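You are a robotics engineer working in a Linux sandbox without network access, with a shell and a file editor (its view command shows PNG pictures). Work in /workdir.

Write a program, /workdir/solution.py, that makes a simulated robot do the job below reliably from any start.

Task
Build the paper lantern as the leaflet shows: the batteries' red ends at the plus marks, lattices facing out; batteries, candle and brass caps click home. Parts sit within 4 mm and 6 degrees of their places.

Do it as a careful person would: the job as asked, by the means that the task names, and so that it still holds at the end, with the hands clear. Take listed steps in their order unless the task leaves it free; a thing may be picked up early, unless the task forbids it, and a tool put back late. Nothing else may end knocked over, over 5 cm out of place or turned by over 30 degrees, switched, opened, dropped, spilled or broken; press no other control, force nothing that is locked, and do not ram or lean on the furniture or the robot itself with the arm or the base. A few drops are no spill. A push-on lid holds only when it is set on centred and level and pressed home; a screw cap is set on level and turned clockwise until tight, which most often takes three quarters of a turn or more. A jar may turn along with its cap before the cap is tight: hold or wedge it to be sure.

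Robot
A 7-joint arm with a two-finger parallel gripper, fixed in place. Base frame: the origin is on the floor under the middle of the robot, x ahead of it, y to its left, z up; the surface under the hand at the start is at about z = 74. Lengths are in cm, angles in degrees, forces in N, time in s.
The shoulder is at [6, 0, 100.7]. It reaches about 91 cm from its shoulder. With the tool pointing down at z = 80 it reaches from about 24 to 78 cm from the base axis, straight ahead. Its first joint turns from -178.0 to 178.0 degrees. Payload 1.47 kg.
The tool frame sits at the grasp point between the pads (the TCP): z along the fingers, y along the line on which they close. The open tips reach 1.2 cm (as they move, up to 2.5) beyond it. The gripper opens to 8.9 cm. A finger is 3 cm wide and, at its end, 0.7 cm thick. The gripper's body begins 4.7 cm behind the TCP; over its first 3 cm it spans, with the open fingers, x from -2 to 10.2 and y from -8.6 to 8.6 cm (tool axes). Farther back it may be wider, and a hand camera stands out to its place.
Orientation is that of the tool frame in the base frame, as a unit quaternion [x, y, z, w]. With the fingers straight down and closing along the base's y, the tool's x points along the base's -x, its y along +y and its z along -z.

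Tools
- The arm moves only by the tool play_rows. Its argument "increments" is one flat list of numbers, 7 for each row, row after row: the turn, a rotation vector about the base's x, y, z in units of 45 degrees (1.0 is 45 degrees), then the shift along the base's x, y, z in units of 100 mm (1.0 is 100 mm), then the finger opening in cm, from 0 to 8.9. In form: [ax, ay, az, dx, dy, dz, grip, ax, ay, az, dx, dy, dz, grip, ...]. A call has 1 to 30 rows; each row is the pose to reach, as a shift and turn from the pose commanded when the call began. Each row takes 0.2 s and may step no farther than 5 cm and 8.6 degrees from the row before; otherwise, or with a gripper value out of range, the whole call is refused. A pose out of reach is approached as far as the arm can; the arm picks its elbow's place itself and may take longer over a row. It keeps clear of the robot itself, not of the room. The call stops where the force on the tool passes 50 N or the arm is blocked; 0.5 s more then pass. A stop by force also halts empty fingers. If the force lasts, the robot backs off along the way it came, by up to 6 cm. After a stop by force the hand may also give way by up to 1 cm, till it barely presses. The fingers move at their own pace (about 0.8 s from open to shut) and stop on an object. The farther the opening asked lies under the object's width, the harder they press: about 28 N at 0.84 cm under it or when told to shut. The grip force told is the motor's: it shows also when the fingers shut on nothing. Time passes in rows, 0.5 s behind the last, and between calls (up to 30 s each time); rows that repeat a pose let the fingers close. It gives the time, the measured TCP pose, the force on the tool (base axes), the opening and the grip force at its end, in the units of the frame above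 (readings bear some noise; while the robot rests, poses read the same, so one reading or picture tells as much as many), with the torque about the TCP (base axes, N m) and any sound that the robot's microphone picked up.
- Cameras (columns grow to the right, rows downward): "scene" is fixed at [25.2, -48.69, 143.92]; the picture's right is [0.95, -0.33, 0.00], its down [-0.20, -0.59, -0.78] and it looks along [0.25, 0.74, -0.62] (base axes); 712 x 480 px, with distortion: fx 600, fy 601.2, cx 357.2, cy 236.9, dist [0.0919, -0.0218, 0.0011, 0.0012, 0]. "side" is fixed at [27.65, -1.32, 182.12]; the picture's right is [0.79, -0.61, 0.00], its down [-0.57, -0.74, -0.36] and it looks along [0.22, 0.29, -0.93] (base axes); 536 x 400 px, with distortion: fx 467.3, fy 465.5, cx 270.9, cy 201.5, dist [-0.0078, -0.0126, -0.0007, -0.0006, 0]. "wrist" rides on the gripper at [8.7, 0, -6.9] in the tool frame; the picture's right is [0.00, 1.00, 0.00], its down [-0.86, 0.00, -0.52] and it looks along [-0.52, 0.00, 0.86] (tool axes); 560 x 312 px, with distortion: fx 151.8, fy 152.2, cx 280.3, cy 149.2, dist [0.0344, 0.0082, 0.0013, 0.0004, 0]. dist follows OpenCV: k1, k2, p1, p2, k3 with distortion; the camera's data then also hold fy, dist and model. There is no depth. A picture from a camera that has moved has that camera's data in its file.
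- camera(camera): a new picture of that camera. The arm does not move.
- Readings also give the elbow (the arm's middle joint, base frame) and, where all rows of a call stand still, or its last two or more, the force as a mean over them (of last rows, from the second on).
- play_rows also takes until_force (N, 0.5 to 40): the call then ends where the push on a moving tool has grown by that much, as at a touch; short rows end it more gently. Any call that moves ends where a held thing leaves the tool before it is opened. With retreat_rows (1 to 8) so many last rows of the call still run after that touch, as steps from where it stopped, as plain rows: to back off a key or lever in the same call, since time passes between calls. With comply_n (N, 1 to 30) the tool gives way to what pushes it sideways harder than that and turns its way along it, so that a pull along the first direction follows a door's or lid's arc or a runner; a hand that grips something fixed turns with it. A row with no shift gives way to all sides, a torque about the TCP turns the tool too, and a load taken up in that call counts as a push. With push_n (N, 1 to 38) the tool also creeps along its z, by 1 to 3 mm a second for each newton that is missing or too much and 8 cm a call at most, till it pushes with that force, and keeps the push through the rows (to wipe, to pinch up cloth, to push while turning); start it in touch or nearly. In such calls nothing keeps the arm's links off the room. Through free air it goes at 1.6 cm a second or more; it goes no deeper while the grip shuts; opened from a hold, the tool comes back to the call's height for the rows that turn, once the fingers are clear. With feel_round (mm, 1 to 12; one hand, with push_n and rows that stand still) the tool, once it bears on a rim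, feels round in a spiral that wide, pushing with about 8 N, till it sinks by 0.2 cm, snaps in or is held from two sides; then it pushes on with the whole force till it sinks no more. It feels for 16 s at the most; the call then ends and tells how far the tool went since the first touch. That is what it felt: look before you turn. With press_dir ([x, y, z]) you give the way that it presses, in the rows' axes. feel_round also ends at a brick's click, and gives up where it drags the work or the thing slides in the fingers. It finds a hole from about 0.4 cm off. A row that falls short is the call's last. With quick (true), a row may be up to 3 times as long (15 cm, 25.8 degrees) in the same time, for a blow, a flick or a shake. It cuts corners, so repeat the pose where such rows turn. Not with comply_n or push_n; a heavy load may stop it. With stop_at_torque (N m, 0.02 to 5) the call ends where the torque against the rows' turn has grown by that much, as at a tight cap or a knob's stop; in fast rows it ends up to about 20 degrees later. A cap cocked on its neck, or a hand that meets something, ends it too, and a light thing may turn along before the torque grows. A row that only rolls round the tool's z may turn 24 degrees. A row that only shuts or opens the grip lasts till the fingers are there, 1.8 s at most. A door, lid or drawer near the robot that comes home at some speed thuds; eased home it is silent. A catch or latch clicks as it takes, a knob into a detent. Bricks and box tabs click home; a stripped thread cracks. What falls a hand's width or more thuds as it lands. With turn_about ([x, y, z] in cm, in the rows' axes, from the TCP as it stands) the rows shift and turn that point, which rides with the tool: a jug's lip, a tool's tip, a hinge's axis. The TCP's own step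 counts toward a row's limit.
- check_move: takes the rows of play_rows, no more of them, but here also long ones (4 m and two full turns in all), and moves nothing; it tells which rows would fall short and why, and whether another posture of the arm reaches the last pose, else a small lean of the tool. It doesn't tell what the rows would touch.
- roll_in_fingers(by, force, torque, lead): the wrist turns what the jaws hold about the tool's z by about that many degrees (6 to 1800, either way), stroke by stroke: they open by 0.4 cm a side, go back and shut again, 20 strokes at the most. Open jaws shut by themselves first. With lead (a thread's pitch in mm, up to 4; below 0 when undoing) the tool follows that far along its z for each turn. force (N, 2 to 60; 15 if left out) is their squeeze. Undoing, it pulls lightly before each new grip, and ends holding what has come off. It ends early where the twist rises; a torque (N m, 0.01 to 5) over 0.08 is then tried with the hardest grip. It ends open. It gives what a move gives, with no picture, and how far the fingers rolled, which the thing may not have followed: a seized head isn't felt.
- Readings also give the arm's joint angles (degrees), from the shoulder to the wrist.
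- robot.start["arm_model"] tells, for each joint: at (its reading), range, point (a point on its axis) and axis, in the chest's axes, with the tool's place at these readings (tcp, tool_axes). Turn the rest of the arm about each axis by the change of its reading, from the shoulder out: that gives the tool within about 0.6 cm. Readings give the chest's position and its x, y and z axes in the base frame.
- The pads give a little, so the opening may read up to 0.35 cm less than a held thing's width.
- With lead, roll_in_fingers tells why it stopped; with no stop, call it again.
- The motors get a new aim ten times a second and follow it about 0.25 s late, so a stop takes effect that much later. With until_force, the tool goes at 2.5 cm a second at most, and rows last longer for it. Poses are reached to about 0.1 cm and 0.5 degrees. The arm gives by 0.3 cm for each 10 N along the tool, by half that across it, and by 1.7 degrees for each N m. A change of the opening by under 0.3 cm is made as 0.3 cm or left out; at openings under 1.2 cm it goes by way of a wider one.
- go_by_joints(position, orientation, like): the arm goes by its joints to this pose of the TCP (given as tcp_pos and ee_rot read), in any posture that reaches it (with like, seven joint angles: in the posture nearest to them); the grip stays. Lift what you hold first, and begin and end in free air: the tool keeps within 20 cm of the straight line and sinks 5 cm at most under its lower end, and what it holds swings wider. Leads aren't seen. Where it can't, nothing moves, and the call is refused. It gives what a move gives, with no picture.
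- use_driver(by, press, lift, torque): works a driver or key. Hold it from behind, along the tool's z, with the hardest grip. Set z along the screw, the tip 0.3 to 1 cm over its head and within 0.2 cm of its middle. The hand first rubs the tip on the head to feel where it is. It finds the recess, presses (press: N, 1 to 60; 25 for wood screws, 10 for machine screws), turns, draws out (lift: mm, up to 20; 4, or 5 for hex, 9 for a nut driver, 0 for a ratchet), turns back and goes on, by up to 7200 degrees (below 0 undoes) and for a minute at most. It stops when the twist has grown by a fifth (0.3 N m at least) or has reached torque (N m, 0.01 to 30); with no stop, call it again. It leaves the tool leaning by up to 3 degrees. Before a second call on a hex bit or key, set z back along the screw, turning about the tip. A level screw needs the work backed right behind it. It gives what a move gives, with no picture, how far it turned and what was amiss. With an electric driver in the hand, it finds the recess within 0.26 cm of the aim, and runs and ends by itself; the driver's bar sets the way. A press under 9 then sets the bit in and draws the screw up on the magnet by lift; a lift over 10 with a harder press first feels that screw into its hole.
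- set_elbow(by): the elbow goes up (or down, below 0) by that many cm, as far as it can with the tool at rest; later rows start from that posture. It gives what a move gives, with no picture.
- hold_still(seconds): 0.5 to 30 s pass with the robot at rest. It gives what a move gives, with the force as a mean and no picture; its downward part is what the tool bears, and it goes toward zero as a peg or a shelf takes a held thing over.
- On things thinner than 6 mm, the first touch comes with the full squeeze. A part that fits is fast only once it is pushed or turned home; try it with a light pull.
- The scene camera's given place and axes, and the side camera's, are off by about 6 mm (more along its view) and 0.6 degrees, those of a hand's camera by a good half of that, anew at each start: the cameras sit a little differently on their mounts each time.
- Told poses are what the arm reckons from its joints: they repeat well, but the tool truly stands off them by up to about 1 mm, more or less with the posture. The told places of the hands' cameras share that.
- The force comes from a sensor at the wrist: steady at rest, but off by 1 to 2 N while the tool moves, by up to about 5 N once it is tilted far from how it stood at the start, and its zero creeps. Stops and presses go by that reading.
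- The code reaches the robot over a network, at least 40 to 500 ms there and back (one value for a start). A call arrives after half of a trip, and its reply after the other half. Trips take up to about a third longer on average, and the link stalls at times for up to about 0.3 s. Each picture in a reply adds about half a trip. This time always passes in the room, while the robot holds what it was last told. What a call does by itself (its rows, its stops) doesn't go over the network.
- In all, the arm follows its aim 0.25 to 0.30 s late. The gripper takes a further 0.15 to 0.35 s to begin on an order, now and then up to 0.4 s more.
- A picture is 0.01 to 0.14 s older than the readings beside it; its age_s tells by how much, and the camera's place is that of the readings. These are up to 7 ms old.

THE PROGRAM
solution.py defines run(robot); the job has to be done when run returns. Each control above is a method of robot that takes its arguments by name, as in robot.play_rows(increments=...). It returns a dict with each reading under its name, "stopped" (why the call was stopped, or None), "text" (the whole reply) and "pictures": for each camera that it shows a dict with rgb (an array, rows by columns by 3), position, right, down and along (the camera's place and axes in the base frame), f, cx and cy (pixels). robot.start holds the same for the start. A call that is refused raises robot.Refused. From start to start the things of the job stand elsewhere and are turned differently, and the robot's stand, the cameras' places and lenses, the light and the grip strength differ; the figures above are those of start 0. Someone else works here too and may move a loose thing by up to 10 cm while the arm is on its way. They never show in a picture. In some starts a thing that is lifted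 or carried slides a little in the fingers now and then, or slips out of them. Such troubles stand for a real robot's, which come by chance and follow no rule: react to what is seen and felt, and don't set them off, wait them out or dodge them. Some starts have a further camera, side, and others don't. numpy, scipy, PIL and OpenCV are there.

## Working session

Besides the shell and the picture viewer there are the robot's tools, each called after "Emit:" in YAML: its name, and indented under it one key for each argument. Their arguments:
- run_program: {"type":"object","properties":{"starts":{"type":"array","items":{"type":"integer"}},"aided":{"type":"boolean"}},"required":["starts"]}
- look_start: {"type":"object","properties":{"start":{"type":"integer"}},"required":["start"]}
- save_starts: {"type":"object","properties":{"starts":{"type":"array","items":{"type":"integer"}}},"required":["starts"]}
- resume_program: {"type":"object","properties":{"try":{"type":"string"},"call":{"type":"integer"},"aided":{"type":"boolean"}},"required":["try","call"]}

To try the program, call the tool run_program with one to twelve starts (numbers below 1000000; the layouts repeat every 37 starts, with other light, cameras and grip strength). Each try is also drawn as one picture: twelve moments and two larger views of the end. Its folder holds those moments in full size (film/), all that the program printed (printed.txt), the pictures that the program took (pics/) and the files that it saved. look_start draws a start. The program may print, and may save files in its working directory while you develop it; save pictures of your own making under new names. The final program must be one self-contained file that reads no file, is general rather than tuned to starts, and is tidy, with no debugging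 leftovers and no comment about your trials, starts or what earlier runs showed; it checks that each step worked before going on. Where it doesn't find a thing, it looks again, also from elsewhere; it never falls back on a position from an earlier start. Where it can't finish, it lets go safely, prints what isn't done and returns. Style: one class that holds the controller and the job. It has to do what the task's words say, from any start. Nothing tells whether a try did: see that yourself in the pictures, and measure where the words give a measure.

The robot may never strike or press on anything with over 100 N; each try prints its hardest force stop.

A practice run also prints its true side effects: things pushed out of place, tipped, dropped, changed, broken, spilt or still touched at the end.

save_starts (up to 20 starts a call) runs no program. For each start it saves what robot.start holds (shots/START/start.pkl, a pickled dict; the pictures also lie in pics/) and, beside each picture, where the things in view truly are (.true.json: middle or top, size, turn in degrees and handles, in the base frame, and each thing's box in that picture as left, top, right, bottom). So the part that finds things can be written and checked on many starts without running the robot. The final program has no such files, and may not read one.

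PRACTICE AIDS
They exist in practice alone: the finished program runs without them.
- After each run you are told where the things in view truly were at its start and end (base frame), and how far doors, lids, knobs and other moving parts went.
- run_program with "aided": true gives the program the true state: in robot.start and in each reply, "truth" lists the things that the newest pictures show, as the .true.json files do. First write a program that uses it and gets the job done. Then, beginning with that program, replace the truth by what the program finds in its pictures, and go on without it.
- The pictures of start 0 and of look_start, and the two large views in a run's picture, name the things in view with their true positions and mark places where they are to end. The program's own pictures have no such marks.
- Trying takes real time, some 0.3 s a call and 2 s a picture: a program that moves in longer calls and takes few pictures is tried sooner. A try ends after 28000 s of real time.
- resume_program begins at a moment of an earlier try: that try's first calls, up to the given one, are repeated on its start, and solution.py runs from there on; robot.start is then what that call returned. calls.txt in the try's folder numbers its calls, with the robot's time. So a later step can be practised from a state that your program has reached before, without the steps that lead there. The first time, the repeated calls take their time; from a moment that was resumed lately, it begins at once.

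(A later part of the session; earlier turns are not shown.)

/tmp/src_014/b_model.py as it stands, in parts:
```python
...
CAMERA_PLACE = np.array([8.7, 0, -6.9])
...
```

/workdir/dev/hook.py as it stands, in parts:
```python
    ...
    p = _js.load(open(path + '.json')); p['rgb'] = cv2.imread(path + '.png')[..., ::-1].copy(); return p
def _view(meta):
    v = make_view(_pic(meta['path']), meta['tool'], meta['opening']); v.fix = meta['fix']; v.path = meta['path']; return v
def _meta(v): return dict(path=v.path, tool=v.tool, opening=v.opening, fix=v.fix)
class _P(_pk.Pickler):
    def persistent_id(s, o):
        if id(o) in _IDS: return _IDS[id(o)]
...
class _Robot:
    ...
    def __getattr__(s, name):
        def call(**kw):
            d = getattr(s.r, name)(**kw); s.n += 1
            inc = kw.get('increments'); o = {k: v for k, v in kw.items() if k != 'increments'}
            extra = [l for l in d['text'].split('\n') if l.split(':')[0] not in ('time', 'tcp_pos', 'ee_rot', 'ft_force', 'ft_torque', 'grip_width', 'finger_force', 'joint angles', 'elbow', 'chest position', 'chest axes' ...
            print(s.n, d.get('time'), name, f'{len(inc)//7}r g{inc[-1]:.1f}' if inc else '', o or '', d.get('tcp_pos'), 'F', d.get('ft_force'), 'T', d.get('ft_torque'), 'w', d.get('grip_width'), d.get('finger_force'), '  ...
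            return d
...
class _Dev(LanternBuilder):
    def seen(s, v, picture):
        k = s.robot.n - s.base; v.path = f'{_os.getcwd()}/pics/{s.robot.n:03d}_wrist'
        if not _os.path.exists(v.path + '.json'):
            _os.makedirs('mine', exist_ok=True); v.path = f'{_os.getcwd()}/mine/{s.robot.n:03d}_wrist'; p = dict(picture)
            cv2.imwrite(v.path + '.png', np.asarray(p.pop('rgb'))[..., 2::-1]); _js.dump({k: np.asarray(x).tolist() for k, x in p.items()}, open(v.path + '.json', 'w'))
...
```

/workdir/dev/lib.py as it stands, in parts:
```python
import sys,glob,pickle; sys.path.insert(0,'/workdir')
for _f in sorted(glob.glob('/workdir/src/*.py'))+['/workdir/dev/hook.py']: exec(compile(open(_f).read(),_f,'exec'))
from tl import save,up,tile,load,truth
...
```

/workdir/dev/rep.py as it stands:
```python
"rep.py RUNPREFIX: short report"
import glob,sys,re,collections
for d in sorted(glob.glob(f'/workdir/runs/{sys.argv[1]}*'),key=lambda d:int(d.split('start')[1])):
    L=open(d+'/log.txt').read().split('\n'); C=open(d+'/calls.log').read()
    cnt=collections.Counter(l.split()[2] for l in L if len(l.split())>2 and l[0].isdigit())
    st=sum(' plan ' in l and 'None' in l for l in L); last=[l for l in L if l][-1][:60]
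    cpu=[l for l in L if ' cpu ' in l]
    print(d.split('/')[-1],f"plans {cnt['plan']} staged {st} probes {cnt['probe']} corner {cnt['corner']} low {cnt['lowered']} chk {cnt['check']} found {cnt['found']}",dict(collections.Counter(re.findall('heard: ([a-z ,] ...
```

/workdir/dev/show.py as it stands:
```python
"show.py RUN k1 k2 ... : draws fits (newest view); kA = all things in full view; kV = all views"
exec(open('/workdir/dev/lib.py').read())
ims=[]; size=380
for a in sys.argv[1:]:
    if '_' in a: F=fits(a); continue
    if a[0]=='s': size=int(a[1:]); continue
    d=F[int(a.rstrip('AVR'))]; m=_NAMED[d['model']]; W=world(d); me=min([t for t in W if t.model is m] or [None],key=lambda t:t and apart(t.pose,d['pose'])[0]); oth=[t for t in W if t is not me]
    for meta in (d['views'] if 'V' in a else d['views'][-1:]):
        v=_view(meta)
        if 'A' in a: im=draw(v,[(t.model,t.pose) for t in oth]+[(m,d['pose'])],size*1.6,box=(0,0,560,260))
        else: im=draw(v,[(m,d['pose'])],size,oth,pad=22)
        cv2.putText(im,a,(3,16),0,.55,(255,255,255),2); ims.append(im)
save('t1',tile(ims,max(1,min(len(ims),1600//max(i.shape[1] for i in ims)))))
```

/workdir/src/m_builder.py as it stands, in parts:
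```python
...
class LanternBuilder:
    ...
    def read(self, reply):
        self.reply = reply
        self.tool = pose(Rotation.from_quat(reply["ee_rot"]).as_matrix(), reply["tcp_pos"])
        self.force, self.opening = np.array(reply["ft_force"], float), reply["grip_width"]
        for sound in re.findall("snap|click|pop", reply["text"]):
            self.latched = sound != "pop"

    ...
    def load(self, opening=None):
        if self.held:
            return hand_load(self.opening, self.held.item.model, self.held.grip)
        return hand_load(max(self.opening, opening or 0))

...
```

Emit:
run_program:
  starts: [1,2,3,4,5,6]

```text
start 1: the program ran to its end; ended at 791 s after 420 calls; force stops 0; side effects: lantern rail3 is still touched; picture: runs/015_start1/film.png
truly, at the start (base frame, cm): lantern plinth middle [38.3, 30.5, 76.0], turned 33.0 degrees; grooved post middle [59.4, 25.2, 83.0], turned -42.0 degrees; grooved post middle [64.3, 20.9, 83.0], turned -42.0 degrees; grooved post middle [69.2, 16.6, 83.0], turned -42.0 degrees; grooved post middle [74.0, 12.3, 83.0], turned -42.0 degrees; cream lattice panel middle [16.0, 63.6, 80.7], turned -45.0 degrees; red lattice panel middle [26.1, 53.5, 80.7], turned -45.0 degrees; cream lattice panel middle [20.9, 68.6, 80.7], turned -45.0 degrees; red lattice panel middle [31.1, 58.4, 80.7], turned -45.0 degrees; top rail middle [49.1, 7.2, 75.4], turned -42.0 degrees; top rail middle [52.4, 10.9, 75.4], turned -42.0 degrees; top rail middle [55.7, 14.6, 75.4], turned -42.0 degrees; top rail middle [59.1, 18.4, 75.4], turned -42.0 degrees; lantern roof middle [18.6, 46.2, 77.1], turned -45.0 degrees; lantern battery middle [71.5, 5.1, 75.5], turned -16.0 degrees; lantern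 battery middle [67.6, -7.8, 74.7], turned 34.0 degrees
truly, at the end (base frame, cm): lantern plinth middle [38.3, 30.5, 76.0], turned 33.0 degrees; grooved post middle [30.1, 32.4, 83.0], turned -57.0 degrees; grooved post middle [36.6, 22.2, 83.0], turned 33.0 degrees; grooved post middle [40.2, 38.8, 83.0], turned -148.0 degrees; grooved post middle [46.7, 28.7, 83.0], turned 122.0 degrees; cream lattice panel middle [35.2, 35.6, 82.7], turned -147.0 degrees; red lattice panel middle [33.3, 27.2, 82.7], turned -57.0 degrees; cream lattice panel middle [41.7, 25.5, 82.7], turned 33.0 degrees; red lattice panel middle [43.4, 33.7, 82.7], turned 123.0 degrees; top rail middle [41.7, 25.5, 89.4], turned 33.0 degrees; top rail middle [35.2, 35.7, 89.4], turned 33.0 degrees; top rail middle [33.4, 27.3, 89.4], turned 123.0 degrees; top rail middle [26.7, 54.8, 102.2], turned 69.0 degrees; lantern roof middle [18.6, 46.2, 77.1], turned -45.0 degrees; lantern battery middle [36.6, 33.5, 77.9], turned 33.0 degrees; lantern battery middle [40.2, 27.7, 78.0], turned 33.0 degrees
117 228s SLID #45 candle s0.70 c0.53 n203 at[38.23 30.42 83.48] [-0.18  0.08  3.5 ]
388 746s MISHAP a rail stuck on its way down
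392 748s MISHAP the plinth was not where it had been
420 790s TROUBLE the arm did not get where it was sent
420 790s GAVE UP the arm did not get where it was sent

start 2: the program ran to its end; ended at 417 s after 298 calls; force stops 0; side effects: none; picture: runs/015_start2/film.png
truly, at the start (base frame, cm): lantern plinth middle [36.8, -15.9, 76.0], turned 148.0 degrees; grooved post middle [44.9, -33.6, 83.0], turned -90.0 degrees; grooved post middle [44.9, -40.1, 83.0], turned -90.0 degrees; grooved post middle [44.9, -46.6, 83.0], turned -90.0 degrees; grooved post middle [44.8, -53.1, 83.0], turned -90.0 degrees; cream lattice panel middle [43.4, 21.7, 80.7], turned -89.0 degrees; red lattice panel middle [43.7, 7.3, 80.7], turned -89.0 degrees; cream lattice panel middle [50.4, 21.8, 80.7], turned -89.0 degrees; red lattice panel middle [50.7, 7.4, 80.7], turned -89.0 degrees; top rail middle [24.5, -37.9, 75.4], turned -90.0 degrees; top rail middle [29.5, -37.9, 75.4], turned -90.0 degrees; top rail middle [34.5, -37.9, 75.4], turned -90.0 degrees; top rail middle [39.5, -37.9, 75.4], turned -90.0 degrees; lantern roof middle [33.2, 7.3, 77.1], turned -89.0 degrees; lantern battery middle [25.1, -60.4, 74.7], turned -179.0 degrees; lantern battery middle [30.1, -53.1, 75.9], turned -90.0 degrees
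truly, at the end (base frame, cm): lantern plinth middle [36.8, -16.0, 76.0], turned 148.0 degrees; grooved post middle [44.9, -33.6, 83.0], turned -90.0 degrees; grooved post middle [44.9, -40.1, 83.0], turned -90.0 degrees; grooved post middle [44.9, -46.6, 83.0], turned -90.0 degrees; grooved post middle [44.8, -53.1, 83.0], turned -90.0 degrees; cream lattice panel middle [43.4, 21.7, 80.7], turned -89.0 degrees; red lattice panel middle [43.7, 7.3, 80.7], turned -89.0 degrees; cream lattice panel middle [50.4, 21.8, 80.7], turned -89.0 degrees; red lattice panel middle [50.7, 7.4, 80.7], turned -89.0 degrees; top rail middle [24.5, -37.9, 75.4], turned -90.0 degrees; top rail middle [29.5, -37.9, 75.4], turned -90.0 degrees; top rail middle [34.5, -37.9, 75.4], turned -90.0 degrees; top rail middle [39.5, -37.9, 75.4], turned -90.0 degrees; lantern roof middle [33.2, 7.3, 77.1], turned -89.0 degrees; lantern battery middle [38.7, -13.1, 78.0], turned 148.0 degrees; lantern battery middle [34.9, -18.8, 77.9], turned 148.0 degrees
28 53s TROUBLE there is no way to take a battery
75 128s SLID #32 battery s0.71 c0.98 n68 at[ 53.84 -16.33  78.15] [-0.08 -0.2  -3.85]
103 167s SLID #39 battery s0.61 c1.00 n83 at[ 54.05 -16.05  77.97] [ -0.14   0.52 -16.28]
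106 174s SLID #41 battery s0.62 c1.00 n81 at[ 34.62 -18.66  81.67] [ 0.18 -0.06 -3.18]
137 222s SLID #52 candle s0.51 c0.01 n156 at[ 37.57 -52.82  79.87] [ 0.01 -0.19  2.86]
205 302s MISHAP a candle did not go into its seat
259 355s MISHAP a candle did not go into its seat
277 384s TROUBLE the fingers met something at a candle
284 396s TROUBLE the fingers met something at a candle
291 406s TROUBLE the fingers met something at a candle
298 417s TROUBLE the fingers met something at a candle
298 417s GAVE UP the candle are not all in place

start 3: the program ran to its end; ended at 370 s after 235 calls; force stops 0; side effects: none; picture: runs/015_start3/film.png
truly, at the start (base frame, cm): lantern plinth middle [53.0, 27.7, 76.0], turned 44.0 degrees; grooved post middle [72.6, 16.9, 83.0], turned -51.0 degrees; grooved post middle [76.6, 11.9, 83.0], turned -51.0 degrees; grooved post middle [80.7, 6.8, 83.0], turned -51.0 degrees; grooved post middle [84.8, 1.7, 83.0], turned -51.0 degrees; cream lattice panel middle [22.6, 57.8, 80.7], turned -49.0 degrees; red lattice panel middle [32.0, 46.9, 80.7], turned -49.0 degrees; cream lattice panel middle [27.9, 62.4, 80.7], turned -49.0 degrees; red lattice panel middle [37.3, 51.4, 80.7], turned -49.0 degrees; top rail middle [60.0, -4.7, 75.1], turned 130.0 degrees; top rail middle [63.2, 4.0, 75.4], turned -51.0 degrees; top rail middle [67.2, 7.1, 75.4], turned -51.0 degrees; top rail middle [71.1, 10.2, 75.4], turned -51.0 degrees; lantern roof middle [27.7, 32.3, 77.0], turned -26.0 degrees; lantern battery middle [72.3, -6.2, 75.9], turned 123.0 degrees; lantern battery middle [54.6, 9.8, 75.3], turned -47.0 degrees
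truly, at the end (base frame, cm): lantern plinth middle [53.0, 27.6, 76.0], turned 44.0 degrees; grooved post middle [44.6, 27.8, 83.0], turned -46.0 degrees; grooved post middle [53.2, 36.1, 83.0], turned -136.0 degrees; grooved post middle [52.9, 19.2, 83.0], turned 44.0 degrees; grooved post middle [78.5, 10.1, 76.5], turned -143.0 degrees; cream lattice panel middle [22.6, 57.8, 80.7], turned -49.0 degrees; red lattice panel middle [32.0, 46.9, 80.7], turned -49.0 degrees; cream lattice panel middle [27.9, 62.4, 80.7], turned -49.0 degrees; red lattice panel middle [37.3, 51.4, 80.7], turned -49.0 degrees; top rail middle [59.7, -5.0, 75.0], turned 128.0 degrees; top rail middle [63.2, 4.0, 75.4], turned -51.0 degrees; top rail middle [67.1, 7.1, 75.4], turned -51.0 degrees; top rail middle [71.0, 10.2, 75.4], turned -51.0 degrees; lantern roof middle [27.7, 32.3, 77.0], turned -26.0 degrees; lantern battery middle [50.7, 30.1, 77.9], turned 44.0 degrees; lantern battery middle [55.5, 25.3, 77.9], turned 44.0 degrees
37 70s SLID #24 battery s0.66 c0.85 n82 at[54.45 10.11 78.84] [-0.12 -0.16  4.62]
91 156s SLID #38 battery s0.61 c1.00 n83 at[48.17 12.   77.96] [ -0.13   0.47 -17.49]
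93 159s SLID #40 battery s0.81 c1.00 n65 at[50.51 30.29 81.53] [  0.12   0.08 -16.45]
95 160s SLID #43 battery s0.69 c1.00 n69 at[50.54 30.18 81.52] [-0.09  0.04  7.83]
122 200s SLID #52 candle s0.57 c0.53 n212 at[78.09 -3.23 81.38] [-0.2   0.01  1.79]
124 205s SLID #54 candle s0.57 c0.68 n208 at[52.89 27.71 83.23] [-0.08  0.23  1.17]
186 305s SLID #75 post s0.46 c0.54 n189 at[80.5   6.77 86.01] [-0.26  1.24 -6.19]
188 310s SLID #77 post s0.48 c1.00 n193 at[52.88 19.52 86.9 ] [-0.55  0.85  5.63]
209 347s MISHAP a post slipped out of the fingers
209 347s TROUBLE a post slipped out of the fingers
215 354s TROUBLE there is no way to take a post
217 355s TROUBLE there is no way to take a post
219 357s TROUBLE there is no way to take a post
221 358s TROUBLE there is no way to take a post
223 360s TROUBLE there is no way to take a post
225 362s TROUBLE there is no way to take a post
227 363s TROUBLE there is no way to take a post
229 365s TROUBLE there is no way to take a post
231 366s TROUBLE there is no way to take a post
233 368s TROUBLE there is no way to take a post
235 370s TROUBLE there is no way to take a post
235 370s GAVE UP the posts are not all in place

start 4: the program ran to its end; ended at 327 s after 212 calls; force stops 0; side effects: none; picture: runs/015_start4/film.png
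truly, at the start (base frame, cm): lantern plinth middle [46.2, -14.2, 76.0], turned 92.0 degrees; grooved post middle [54.5, -31.3, 83.0], turned -93.0 degrees; grooved post middle [54.3, -37.8, 83.0], turned -93.0 degrees; grooved post middle [54.0, -44.3, 83.0], turned -93.0 degrees; grooved post middle [53.7, -50.8, 83.0], turned -93.0 degrees; cream lattice panel middle [46.2, 29.2, 80.7], turned -93.0 degrees; red lattice panel middle [45.4, 14.8, 80.7], turned -93.0 degrees; cream lattice panel middle [53.2, 28.8, 80.7], turned -93.0 degrees; red lattice panel middle [52.4, 14.4, 80.7], turned -93.0 degrees; top rail middle [34.0, -34.7, 75.4], turned -93.0 degrees; top rail middle [39.0, -34.9, 75.4], turned -93.0 degrees; top rail middle [44.0, -35.2, 75.4], turned -93.0 degrees; top rail middle [49.0, -35.4, 75.4], turned -93.0 degrees; lantern roof middle [34.9, 10.4, 77.1], turned -161.0 degrees; lantern battery middle [30.0, -52.1, 75.3], turned 9.0 degrees; lantern battery middle [40.0, -55.3, 75.3], turned -87.0 degrees
truly, at the end (base frame, cm): lantern plinth middle [46.2, -14.2, 76.0], turned 92.0 degrees; grooved post middle [54.5, -31.3, 83.0], turned -93.0 degrees; grooved post middle [54.3, -37.8, 83.0], turned -93.0 degrees; grooved post middle [54.0, -44.3, 83.0], turned -93.0 degrees; grooved post middle [53.7, -50.8, 83.0], turned -93.0 degrees; cream lattice panel middle [46.2, 29.2, 80.7], turned -93.0 degrees; red lattice panel middle [45.4, 14.8, 80.7], turned -93.0 degrees; cream lattice panel middle [53.2, 28.8, 80.7], turned -93.0 degrees; red lattice panel middle [52.4, 14.4, 80.7], turned -93.0 degrees; top rail middle [34.0, -34.7, 75.4], turned -93.0 degrees; top rail middle [39.0, -34.9, 75.4], turned -93.0 degrees; top rail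 middle [44.0, -35.2, 75.4], turned -93.0 degrees; top rail middle [49.0, -35.4, 75.4], turned -93.0 degrees; lantern roof middle [34.9, 10.4, 77.1], turned -161.0 degrees; lantern battery middle [42.8, -13.6, 78.3], turned 91.0 degrees; lantern battery middle [49.6, -14.0, 78.0], turned 92.0 degrees
36 65s SLID #24 battery s0.56 c0.50 n87 at[ 29.49 -52.09  78.72] [-0.06  0.09 20.58]
75 115s MISHAP a battery did not click home
75 115s TROUBLE a battery did not click home
113 175s TROUBLE a battery could not be made out
154 241s TROUBLE there is no way to take a battery
156 247s TROUBLE there is no way to take a battery
186 289s TROUBLE a battery could not be made out
194 302s TROUBLE there is no way to take a battery
212 327s TROUBLE a battery could not be made out
212 327s GAVE UP the batteries are not all in place

start 5: the program ran to its end; ended at 1113 s after 649 calls; force stops 0; side effects: none; picture: runs/015_start5/film.png
truly, at the start (base frame, cm): lantern plinth middle [43.8, -13.7, 76.0], turned 93.0 degrees; grooved post middle [51.4, -30.9, 83.0], turned -91.0 degrees; grooved post middle [51.3, -37.4, 83.0], turned -91.0 degrees; grooved post middle [51.1, -43.9, 83.0], turned -91.0 degrees; grooved post middle [51.0, -50.4, 83.0], turned -91.0 degrees; cream lattice panel middle [47.1, 21.5, 80.7], turned -92.0 degrees; red lattice panel middle [46.6, 7.1, 80.7], turned -92.0 degrees; cream lattice panel middle [54.1, 21.3, 80.7], turned -92.0 degrees; red lattice panel middle [53.5, 6.9, 80.7], turned -92.0 degrees; top rail middle [29.7, -34.8, 75.4], turned -95.0 degrees; top rail middle [35.9, -34.9, 75.4], turned -91.0 degrees; top rail middle [40.9, -35.0, 75.4], turned -91.0 degrees; top rail middle [45.9, -35.1, 75.4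], turned -91.0 degrees; lantern roof middle [33.7, 7.5, 77.1], turned -178.0 degrees; lantern battery middle [28.0, -59.5, 74.7], turned -89.0 degrees; lantern battery middle [29.4, -46.4, 75.5], turned 176.0 degrees
truly, at the end (base frame, cm): lantern plinth middle [43.8, -13.7, 76.0], turned 93.0 degrees; grooved post middle [37.5, -7.9, 83.1], turned -87.0 degrees; grooved post middle [38.1, -19.9, 83.1], turned 3.0 degrees; grooved post middle [49.5, -7.4, 83.0], turned -177.0 degrees; grooved post middle [50.1, -19.4, 83.0], turned 93.0 degrees; cream lattice panel middle [49.8, -13.4, 82.7], turned 93.0 degrees; red lattice panel middle [43.5, -7.7, 82.7], turned -177.0 degrees; cream lattice panel middle [37.8, -13.9, 82.7], turned -87.0 degrees; red lattice panel middle [44.2, -19.7, 82.7], turned 3.0 degrees; top rail middle [37.9, -13.9, 89.4], turned -88.0 degrees; top rail middle [49.8, -13.4, 89.4], turned -87.0 degrees; top rail middle [43.6, -7.7, 89.4], turned 3.0 degrees; top rail middle [44.1, -19.7, 89.7], turned 3.0 degrees; lantern roof middle [33.7, 7.5, 77.1], turned -178.0 degrees; lantern battery middle [40.4, -13.8, 77.9], turned 93.0 degrees; lantern battery middle [47.2, -13.6, 77.9], turned 93.0 degrees
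137 247s SLID #46 candle s0.71 c0.51 n205 at[35.14 36.87 80.6 ] [-0.24  0.11  2.62]
426 746s SLID #141 cap s0.83 c0.97 n51 at[49.03 -7.55 95.76] [ 0.06 -0.08  7.13]
430 750s MISHAP the plinth was not where it had been
588 1017s SLID #178 cap s0.90 c0.92 n51 at[32.1  40.02 78.58] [ 0.06 -0.02  6.95]
649 1113s GAVE UP the brass caps are not all in place

start 6: the program ran to its end; ended at 381 s after 250 calls; force stops 0; side effects: none; picture: runs/015_start6/film.png
truly, at the start (base frame, cm): lantern plinth middle [38.1, -2.4, 76.0], turned -33.0 degrees; grooved post middle [49.6, -26.7, 83.0], turned -95.0 degrees; grooved post middle [49.0, -33.2, 83.0], turned -95.0 degrees; grooved post middle [48.4, -39.6, 83.0], turned -95.0 degrees; grooved post middle [47.7, -46.1, 83.0], turned -95.0 degrees; cream lattice panel middle [42.4, 32.6, 80.7], turned -92.0 degrees; red lattice panel middle [41.8, 18.2, 80.7], turned -92.0 degrees; cream lattice panel middle [49.4, 32.3, 80.7], turned -92.0 degrees; red lattice panel middle [48.8, 17.9, 80.7], turned -92.0 degrees; top rail middle [23.2, -21.0, 74.6], turned -84.0 degrees; top rail middle [33.9, -29.5, 75.4], turned -95.0 degrees; top rail middle [38.8, -30.0, 75.4], turned -95.0 degrees; top rail middle [43.8, -30.5, 75.4], turned -95.0 degrees; lantern roof middle [27.9, 20.2, 77.1], turned -90.0 degrees; lantern battery middle [31.0, -48.1, 75.5], turned -43.0 degrees; lantern battery middle [29.4, -38.0, 75.5], turned 80.0 degrees
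truly, at the end (base frame, cm): lantern plinth middle [38.1, -2.4, 76.0], turned -33.0 degrees; grooved post middle [49.6, -26.7, 83.0], turned -95.0 degrees; grooved post middle [49.0, -33.2, 83.0], turned -95.0 degrees; grooved post middle [48.4, -39.6, 83.0], turned -95.0 degrees; grooved post middle [47.7, -46.1, 83.0], turned -95.0 degrees; cream lattice panel middle [42.4, 32.6, 80.7], turned -92.0 degrees; red lattice panel middle [41.8, 18.2, 80.7], turned -92.0 degrees; cream lattice panel middle [49.4, 32.3, 80.7], turned -92.0 degrees; red lattice panel middle [48.8, 17.9, 80.7], turned -92.0 degrees; top rail middle [23.2, -21.0, 74.6], turned -84.0 degrees; top rail middle [33.9, -29.5, 75.4], turned -95.0 degrees; top rail middle [38.8, -30.0, 75.4], turned -95.0 degrees; top rail middle [43.8, -30.5, 75.4], turned -95.0 degrees; lantern roof middle [27.9, 20.2, 77.1], turned -90.0 degrees; lantern battery middle [36.4, -5.3, 77.9], turned -33.0 degrees; lantern battery middle [39.6, 0.6, 78.3], turned -33.0 degrees
37 70s SLID #24 battery s0.59 c0.96 n108 at[ 29.52 -38.1   79.23] [-0.13 -0.19  2.15]
54 98s SLID #29 battery s0.54 c0.50 n101 at[40.02  0.16 80.73] [-0.19  0.94 14.18]
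56 99s SLID #32 battery s0.40 c0.50 n84 at[39.97  0.27 81.79] [-0.08 -0.09 -7.45]
91 145s MISHAP a battery did not click home
91 145s TROUBLE a battery did not click home
97 155s TROUBLE there is no way to take a battery
106 172s SLID #41 battery s0.71 c0.83 n89 at[ 30.95 -48.05  79.16] [-0.13  0.1   3.7 ]
120 195s SLID #45 battery s0.69 c1.00 n89 at[54.02 -5.73 78.21] [ -0.02   0.37 -17.16]
156 241s TROUBLE a battery could not be made out
194 299s TROUBLE there is no way to take a battery
224 340s TROUBLE a battery could not be made out
250 381s TROUBLE there is no way to take a battery
250 381s GAVE UP the batteries are not all in place
```

```bash
cd /workdir
python dev/rep.py 015; awk '$1>=378 && $1<=396' runs/015_start1/log.txt | cut -c1-170; awk '$1>=384 && $1<=392 || $1>=417' runs/015_start1/calls.log | cut -c1-230
```

```text
015_start1 plans 17 staged 2 probes 11 corner 8 low 22 chk 15 found 16 {'snap': 3} cpu 23 | 420 790s GAVE UP the arm did not get where it was sent
015_start2 plans 13 staged 9 probes 36 corner 0 low 2 chk 2 found 15 {'snap': 2} cpu 27 | 298 417s GAVE UP the candle are not all in place
015_start3 plans 9 staged 2 probes 6 corner 0 low 6 chk 6 found 17 {'snap': 3} cpu 19 | 235 370s GAVE UP the posts are not all in place
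015_start4 plans 3 staged 1 probes 2 corner 0 low 2 chk 1 found 27 {'snap': 1} cpu 29 | 212 327s GAVE UP the batteries are not all in place
015_start5 plans 33 staged 16 probes 11 corner 8 low 24 chk 15 found 19 {'snap': 3} cpu 85 | 649 1113s GAVE UP the brass caps are not all in place
015_start6 plans 4 staged 2 probes 2 corner 0 low 2 chk 1 found 27 {'snap': 1} cpu 27 | 250 381s GAVE UP the batteries are not all in place
379 722s lowered 1.54 [ 0.5 -0.4  0.1]
381 727s lowered 1.56 [ 0.3 -0.4  0.2]
383 732s lowered 1.57 [ 0.  -0.4  0.7]
385 738s lowered 1.03 [ 0.2 -0.5  0.8]
387 744s lowered 1.02 [-0.1 -0.8  0.7]
388 746s MISHAP a rail stuck on its way down
390 746s hold #135 rail s0.70 c1.00 n440 at[43.79 33.86 94.6 ] [ 0.   -0.05  0.03] | alt 0.70 [ 0.01 -0.06  0.08] 2.0
390 746s refit #136 plinth s0.46 c0.28 n290 at[38.39 30.27 75.84] 0.46 [-0.03 -0.19 -0.04 -0.   -0.    0.01]
392 748s hold #137 rail s0.71 c1.00 n440 at[44.74 34.19 95.23] [ 0.   -0.01  0.01] | alt 0.71 [ 0.   -0.01  0.01] 2.0
392 748s refit #138 plinth s0.23 c0.27 n435 at[38.42 30.38 75.81] 0.23 [ 0.03  0.11 -0.12  0.    0.    0.23]
392 748s MISHAP the plinth was not where it had been
384 735.8 play_rows 14r g1.1  [43.86, 33.91, 93.3] F [-0.1, -0.4, -0.4] T [0.05, 0.03, 0.02] w 2.0 22.3 
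385 738.5 play_rows 17r g1.1 {'until_force': 4} [43.81, 33.95, 92.81] F [0.2, -0.5, 0.8] T [0.02, 0.1, 0.01] w 2.0 22.3 stopped in row 10: the force on the tool changed by as much as was asked; the commanded pose now lies on the r
386 742.1 play_rows 14r g1.1  [43.82, 33.94, 92.77] F [-0.2, -0.7, 2.8] T [0.04, 0.01, 0.02] w 2.0 23.3 
387 743.9 play_rows 12r g1.1 {'until_force': 4} [43.85, 33.96, 92.8] F [-0.1, -0.8, 0.7] T [0.07, 0.07, 0.02] w 2.0 22.5 stopped in row 5: the force on the tool changed by as much as was asked; the commanded pose now lies on the r
388 745.5 play_rows 4r g1.1  [43.79, 33.83, 96.73] F [0.3, -0.3, -1.2] T [0.04, 0.07, 0.01] w 2.0 22.3 
389 746.5 play_rows 1r g1.1  [43.79, 33.88, 96.74] F [0.3, -0.3, -0.6] T [0.05, 0.08, 0.01] w 2.0 21.8 
390 None camera  {'camera': 'wrist'} None F None T None w None None 
391 748.2 play_rows 2r g1.1  [44.73, 34.18, 97.37] F [0.3, -0.5, -0.5] T [0.08, 0.07, 0.01] w 2.0 21.8 
392 None camera  {'camera': 'wrist'} None F None T None w None None 
417 786.9 play_rows 8r g1.1  [46.87, 40.99, 104.09] F [0.1, -0.7, -0.8] T [0.12, 0.02, 0.05] w 2.0 22.2 
418 None camera  {'camera': 'wrist'} None F None T None w None None 
419 789.5 play_rows 8r g1.1  [26.67, 54.14, 104.16] F [0.6, -0.7, -0.6] T [0.13, 0.11, 0.05] w 2.0 22.6 out of reach, approached as far as the arm can: row 7 (row 7: joint 1 at its end (1 is at the shoulder); short by 1.0 cm and 1
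420 790.5 play_rows 1r g1.1  [26.45, 54.14, 104.18] F [0.5, -0.5, -0.8] T [0.12, 0.09, 0.05] w 2.0 22.6 out of reach, approached as far as the arm can: row 1 (row 1: joint 1 at its end (1 is at the shoulder); short by 0.7 cm and 1
```

```bash
cd /workdir && awk '$1>=27 && $1<=76' runs/015_start4/log.txt | grep -v " post " | cut -c1-165; echo; awk '$1>=27 && $1<=92' runs/015_start6/log.txt | grep -v " post " | cut -c1-165; python dev/show.py s260 015_start4 22 23 24 25 26 015_start6 22 23 24 28 29 31 32
```

```text
28 52s refit #21 battery s0.62 c0.99 n149 at[ 29.4  -52.15  75.03] 0.61 [ 0.01  0.   -0.    0.08 -0.28 -0.08]
28 52s plan battery ('batteries', 1) cost 2.1 open 3.2 gap 0.12 tilt 16/0 [-2.25 -0.    0.   -0.01 90.    0.01]
31 58s refit #22 battery s0.51 c0.70 n236 at[ 29.41 -52.16  75.05] 0.46 [ 0.01 -0.01  0.02  0.06 -0.44 -0.11]
36 65s hold #23 battery s0.27 c0.39 n88 at[ 29.44 -52.1   78.79] [-0.04 -0.01 -0.12] | alt 0.56 [-0.06  0.09 20.58] 1.4
36 65s SLID #24 battery s0.56 c0.50 n87 at[ 29.49 -52.09  78.72] [-0.06  0.09 20.58]
38 69s hold #25 battery s0.56 c0.50 n86 at[ 42.63 -14.29  81.59] [-0.02 -0.    0.25] | alt 0.58 [ -0.15  -0.26 -17.58] 1.4
38 69s refit #26 plinth s0.63 c0.94 n1834 at[ 46.11 -14.15  75.91] 0.63 [0.06 0.04 0.04 0.01 0.02 0.05]
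40 72s probe [0 0] 0.27 [ 0.   -0.02 -0.2 ] [-0.04 -0.   -0.  ] [0.4 0.1 0.2]
41 74s lowered 0.52 [0.2 0.1 0.3]
53 88s pressed False 0.49 [-7.4  2.6 39.5] 0.0
64 101s pressed False 0.49 [-7.5  1.3 42.6] 0.0
74 113s pressed False 0.5 [-7.1  3.4 39.3] 0.0
75 115s MISHAP a battery did not click home
75 115s TROUBLE a battery did not click home
75 115s --- batteries cpu 10

27 46s refit #6 mat of the posts s0.75 c0.40 n1911 at[ 42.52 -35.61  75.51] 0.83 [-0.25  0.53  0.03  0.03 -0.01  0.16]
27 46s refit #7 mat of the panels s0.73 c0.66 n1788 at[41.56 25.28 75.19] 0.71 [-0.42 -0.06 -0.   -0.06  0.    0.04]
27 46s refit #8 leaflet s0.66 c1.00 n791 at[ 73.35 -16.98  86.6 ] 0.68 [-0.26  0.21  0.01  0.06 -0.01 -0.54]
27 46s found #9 roof s0.72 c0.99 n828 at[27.85 20.08 77.06]
27 46s found #10 rail s0.73 c1.00 n686 at[ 38.95 -29.93  75.84]
27 46s found #11 rail s0.73 c1.00 n804 at[ 43.85 -30.55  75.61]
27 46s found #12 rail s0.67 c1.00 n698 at[ 33.98 -29.59  75.82]
27 46s found #13 rail s0.54 c1.00 n734 at[ 23.61 -21.26  75.18]
27 46s found #14 candle s0.53 c0.76 n298 at[ 38.59 -43.32  76.42]
27 46s found #15 battery s0.77 c1.00 n175 at[ 31.03 -48.11  75.7 ]
27 46s found #16 battery s0.76 c0.95 n196 at[ 29.39 -38.34  75.36]
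27 46s found #17 cap s0.85 c0.90 n93 at[36.88 25.58 75.86]
27 46s found #18 cap s0.79 c0.98 n78 at[31.97 42.22 74.87]
27 46s found #19 cap s0.83 c0.90 n84 at[37.05 17.82 75.93]
27 46s found #20 cap s0.75 c0.98 n139 at[23.1  42.13 74.91]
27 46s --- batteries cpu 9
29 56s refit #21 battery s0.77 c1.00 n141 at[ 29.43 -38.28  75.33] 0.74 [ 0.04  0.07 -0.03 -0.78  0.24  0.34]
29 56s plan battery None cost 1.4 open 2.6 gap 0.45 tilt 1/0 [-2.24  0.1   0.6   1.97 89.98 -1.97]
32 63s refit #22 battery s0.66 c0.99 n239 at[ 29.47 -38.19  75.39] 0.6 [ 0.04  0.09  0.06 -0.06  0.18 -0.06]
37 70s hold #23 battery s0.35 c0.84 n106 at[ 29.52 -38.12  79.09] [-0.11 -0.05  0.13] | alt 0.59 [-0.13 -0.19  2.15] 1.36
37 70s SLID #24 battery s0.59 c0.96 n108 at[ 29.52 -38.1   79.23] [-0.13 -0.19  2.15]
42 83s --- batteries cpu 10
44 84s refit #25 battery s0.86 c0.80 n109 at[54.03 -6.04 74.66] 0.86 [ 0.03 -0.04 -0.04 -0.43  0.03  0.18]
44 84s plan battery ('batteries', 1) cost 2.4 open 3.2 gap 0.12 tilt 0/3 [-2.24  0.11  0.    2.3  89.98 -2.3 ]
46 86s refit #26 battery s0.80 c0.93 n249 at[54.   -6.03 74.58] 0.73 [-0.03  0.01 -0.08 -0.77  0.73  0.05]
51 92s hold #27 battery s0.50 c0.94 n93 at[53.93 -6.08 78.32] [-0.09 -0.04 -0.58] | alt 0.56 [-0.01 -0.18  1.4 ] 1.36
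54 98s hold #28 battery s0.45 c0.75 n93 at[39.84  0.26 81.65] [ 0.03  0.01 -0.1 ] | alt 0.54 [-0.19  0.94 14.18] 1.36
54 98s SLID #29 battery s0.54 c0.50 n101 at[40.02  0.16 80.73] [-0.19  0.94 14.18]
54 98s refit #30 plinth s0.62 c1.00 n1354 at[38.14 -2.5  76.02] 0.62 [ 0.01  0.    0.02 -0.03 -0.   -0.08]
56 99s hold #31 battery s0.33 c0.50 n84 at[39.91  0.3  81.68] [ 0.01  0.   -0.23] | alt 0.40 [-0.08 -0.09 -7.45] 1.36
56 99s SLID #32 battery s0.40 c0.50 n84 at[39.97  0.27 81.79] [-0.08 -0.09 -7.45]
56 99s refit #33 plinth s0.62 c1.00 n1674 at[38.18 -2.49 75.99] 0.62 [ 0.04  0.01 -0.03 -0.05 -0.02  0.09]
58 101s hold #34 battery s0.33 c0.50 n84 at[39.94  0.31 81.68] [-0.03 -0.01 -0.23] | alt 0.40 [-0.08  0.36  4.45] 1.36
58 101s refit #35 plinth s0.62 c1.00 n1556 at[38.16 -2.48 76.01] 0.62 [-0.02  0.02  0.01 -0.01  0.03  0.07]
60 104s probe [0 0] -0.0 [ 0.07  0.09 -0.12] [-0.02 -0.01 -0.  ] [0.  0.1 0.2]
61 106s lowered 0.05 [-0.1  0.   0.5]
72 121s pressed False 0.28 [-8.3  1.  39.3] 0.0
81 132s pressed False 0.29 [-8.2  1.  39.1] 0.0
90 143s pressed False 0.3 [-8.2  0.5 39. ] 0.0
91 145s MISHAP a battery did not click home
91 145s TROUBLE a battery did not click home
91 145s --- batteries cpu 11
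```

View /workdir/v/t1.png

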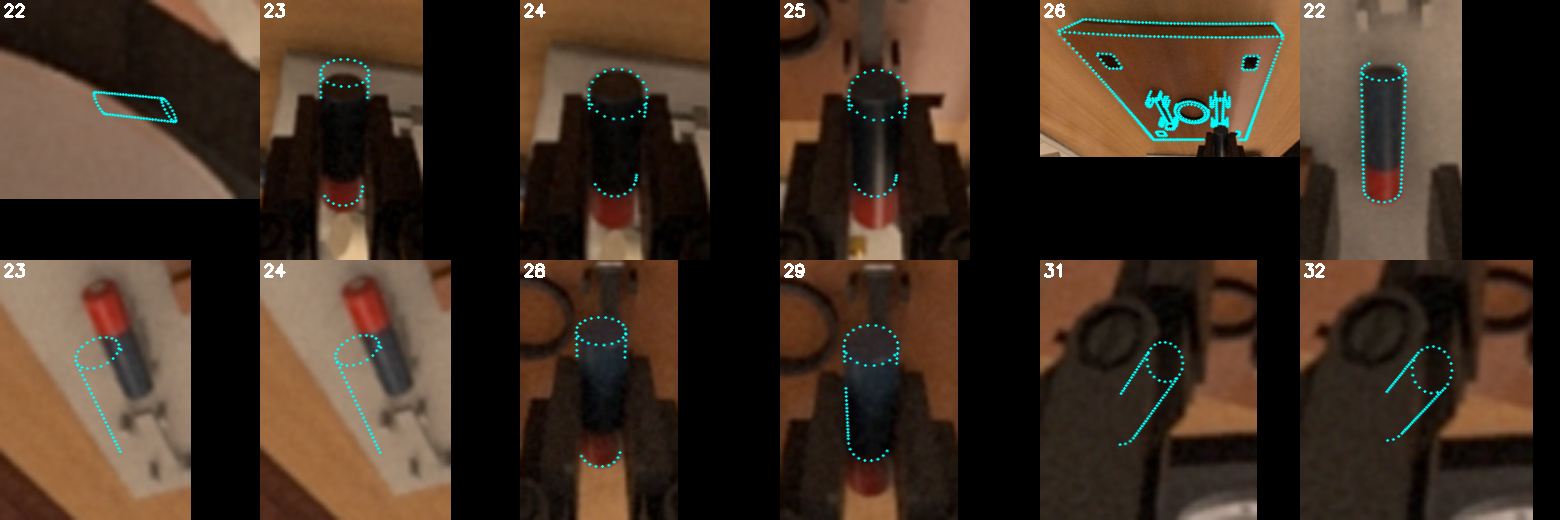

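```bash
cd /workdir && python - <<'EOF'
p='dev/hook.py'; s=open(p).read()
s=s.replace("        k = s.robot.n - s.base; v.path = f'{_os.getcwd()}/pics/{s.robot.n:03d}_wrist'\n        if not _os.path.exists(v.path + '.json'):","        if True:")
s=s.replace("""def _view(meta):
""","""def _view(meta):
    if '/pics/' in meta['path']:
        import glob; want = meta['tool'][:3, 3] + meta['tool'][:3, :3] @ CAMERA_PLACE
        meta['path'] = min(glob.glob(_os.path.dirname(meta['path']) + '/*wrist.json'), key=lambda f: np.linalg.norm(_js.load(open(f))['position'] - want))[:-5]
""")
s=s.replace("d.get('finger_force'), ' | '","d.get('finger_force'), np.round(d.get('joint angles', [])).astype(int).tolist(), ' | '")
open(p,'w').write(s)
EOF
awk '$1>=177 && $1<=210' runs/015_start3/log.txt | grep -v "s post #" | cut -c1-165; awk '$1>=181 && $1<=186 || $1>=201 && $1<=209' runs/015_start3/calls.log | cut -c1-190;  python dev/show.py s390 015_start3 73 74 75 77
```

```text
177 290s refit #70 plinth s0.56 c0.92 n695 at[53.   27.79 75.94] 0.56 [ 0.02  0.01  0.03 -0.    0.   -0.07]
177 290s check #71 post s0.69 c1.00 n183 at[53.04 36.32 83.  ] 0.07 0.3
177 290s --- posts cpu 15
179 294s refit #72 post s0.59 c0.97 n160 at[80.69  7.08 83.01] 0.59 [ 0.03 -0.24 -0.    0.69 -0.4  -0.17]
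179 294s plan post ('posts', 0) cost 3.9 open 3.8 gap 0.60 tilt 16/15 [   0.     -0.28   11.56 -119.27 -119.27  -15.7 ]
181 296s refit #73 post s0.62 c0.76 n332 at[80.71  7.04 83.01] 0.65 [ 0.02 -0.04 -0.   -0.12 -0.11 -0.29]
186 305s hold #74 post s0.21 c0.18 n229 at[80.73  6.97 87.24] [-0.04  0.   -0.28] | alt 0.46 [-0.26  1.24 -6.19] 2.0
186 305s SLID #75 post s0.46 c0.54 n189 at[80.5   6.77 86.01] [-0.26  1.24 -6.19]
188 310s hold #76 post s0.39 c1.00 n189 at[53.04 19.36 87.87] [-0.02  0.    0.06] | alt 0.48 [-0.55  0.85  5.63] 2.0
188 310s SLID #77 post s0.48 c1.00 n193 at[52.88 19.52 86.9 ] [-0.55  0.85  5.63]
188 310s refit #78 plinth s0.61 c0.96 n550 at[52.93 27.76 75.93] 0.61 [-0.07 -0.03 -0.01 -0.   -0.    0.03]
190 311s hold #79 post s0.52 c1.00 n196 at[52.92 19.32 87.85] [ 0.02 -0.01  0.39] | alt 0.52 [ 0.05 -0.04  0.47] 2.0
190 311s refit #80 plinth s0.60 c0.96 n576 at[52.92 27.74 75.93] 0.6 [-0.01 -0.03 -0.01 -0.   -0.01  0.09]
192 315s probe [0 0] -0.06 [-0.01  0.1   0.06] [ 0.07 -0.04 -0.06] [-0.4 -0.1 -0.1]
193 319s lowered -0.29 [-0.1 -0.9  1.2]
197 323s refit #81 plinth s0.58 c0.96 n521 at[52.91 27.75 75.92] 0.58 [-0.01  0.01 -0.01 -0.   -0.    0.03]
197 323s check #82 post s0.64 c1.00 n154 at[52.92 19.29 82.96] 0.07 0.0
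197 323s --- posts cpu 16
200 329s refit #83 post s0.32 c0.73 n149 at[84.84  2.2  83.02] 0.32 [ 0.04 -0.11 -0.    0.69  0.61 -0.11]
200 329s plan post ('posts', 1) cost 6.6 open 3.8 gap 0.60 tilt 37/38 [ -0.67   0.    11.37   0.   142.5    0.  ]
203 335s refit #84 post s0.62 c0.99 n442 at[84.73  2.03 83.04] 0.72 [-0.11 -0.17  0.02 -0.72 -0.5  -0.05]
208 344s hold #85 post s0.60 c1.00 n359 at[84.83  1.98 87.28] [-0.01 -0.01 -0.7 ] | alt 0.60 [ 0.05 -0.06 -1.08] 2.0
209 347s MISHAP a post slipped out of the fingers
209 347s TROUBLE a post slipped out of the fingers
209 347s --- posts cpu 16
181 None camera  {'camera': 'wrist'} None F None T None w None None 
182 297.3 play_rows 1r g3.8  [79.1, 5.69, 94.48] F [0.4, 0.4, -0.3] T [-0.06, 0.04, -0.01] w 3.84 0.1 
183 301.8 play_rows 19r g3.8 {'until_force': 5} [80.45, 6.84, 88.27] F [-0.2, 0.0, -0.1] T [0.0, -0.07, -0.01] w 3.84 0.1 
184 303.5 play_rows 2r g1.1  [80.46, 6.79, 88.32] F [-0.1, -0.6, -0.1] T [0.04, -0.05, 0.0] w 2.0 22.7 mean force: [-0.12, -0.16, -0.17]
185 305.4 play_rows 6r g1.1  [80.52, 6.75, 92.59] F [-0.3, 0.1, -1.2] T [0.0, -0.08, -0.01] w 2.0 22.4 
186 None camera  {'camera': 'wrist'} None F None T None w None None 
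201 333.3 play_rows 15r g3.8  [81.52, 4.88, 93.26] F [-0.9, 0.6, -0.1] T [-0.06, -0.14, 0.01] w 3.84 0.0 
202 334.8 play_rows 4r g3.8  [82.26, 5.39, 92.78] F [0.1, 0.5, -0.7] T [-0.09, -0.05, -0.04] w 3.84 0.0 
203 None camera  {'camera': 'wrist'} None F None T None w None None 
204 336.0 play_rows 1r g3.8  [82.11, 5.33, 92.79] F [-0.3, 0.7, 0.0] T [-0.07, -0.06, -0.03] w 3.84 0.0 
205 340.3 play_rows 18r g3.8 {'until_force': 5} [84.34, 2.6, 88.18] F [-0.3, 0.4, -0.1] T [-0.05, -0.06, -0.01] w 3.84 0.2 
206 342.0 play_rows 2r g1.1  [84.33, 2.6, 88.15] F [-0.2, 0.5, 0.0] T [-0.08, -0.01, -0.04] w 2.0 22.0 mean force: [-0.18, 0.45, 0.09]
207 343.9 play_rows 6r g1.1  [84.35, 2.59, 92.35] F [-0.3, 0.7, -1.0] T [-0.12, -0.09, -0.03] w 2.0 22.3 
208 None camera  {'camera': 'wrist'} None F None T None w None None 
209 347.4 play_rows 17r g1.1  [75.48, 15.52, 92.63] F [0.2, 0.0, -0.7] T [0.01, 0.0, 0.0] w 1.13 0.1 stopped in row 13: the held thing left the tool; the commanded pose is now the measured o
```

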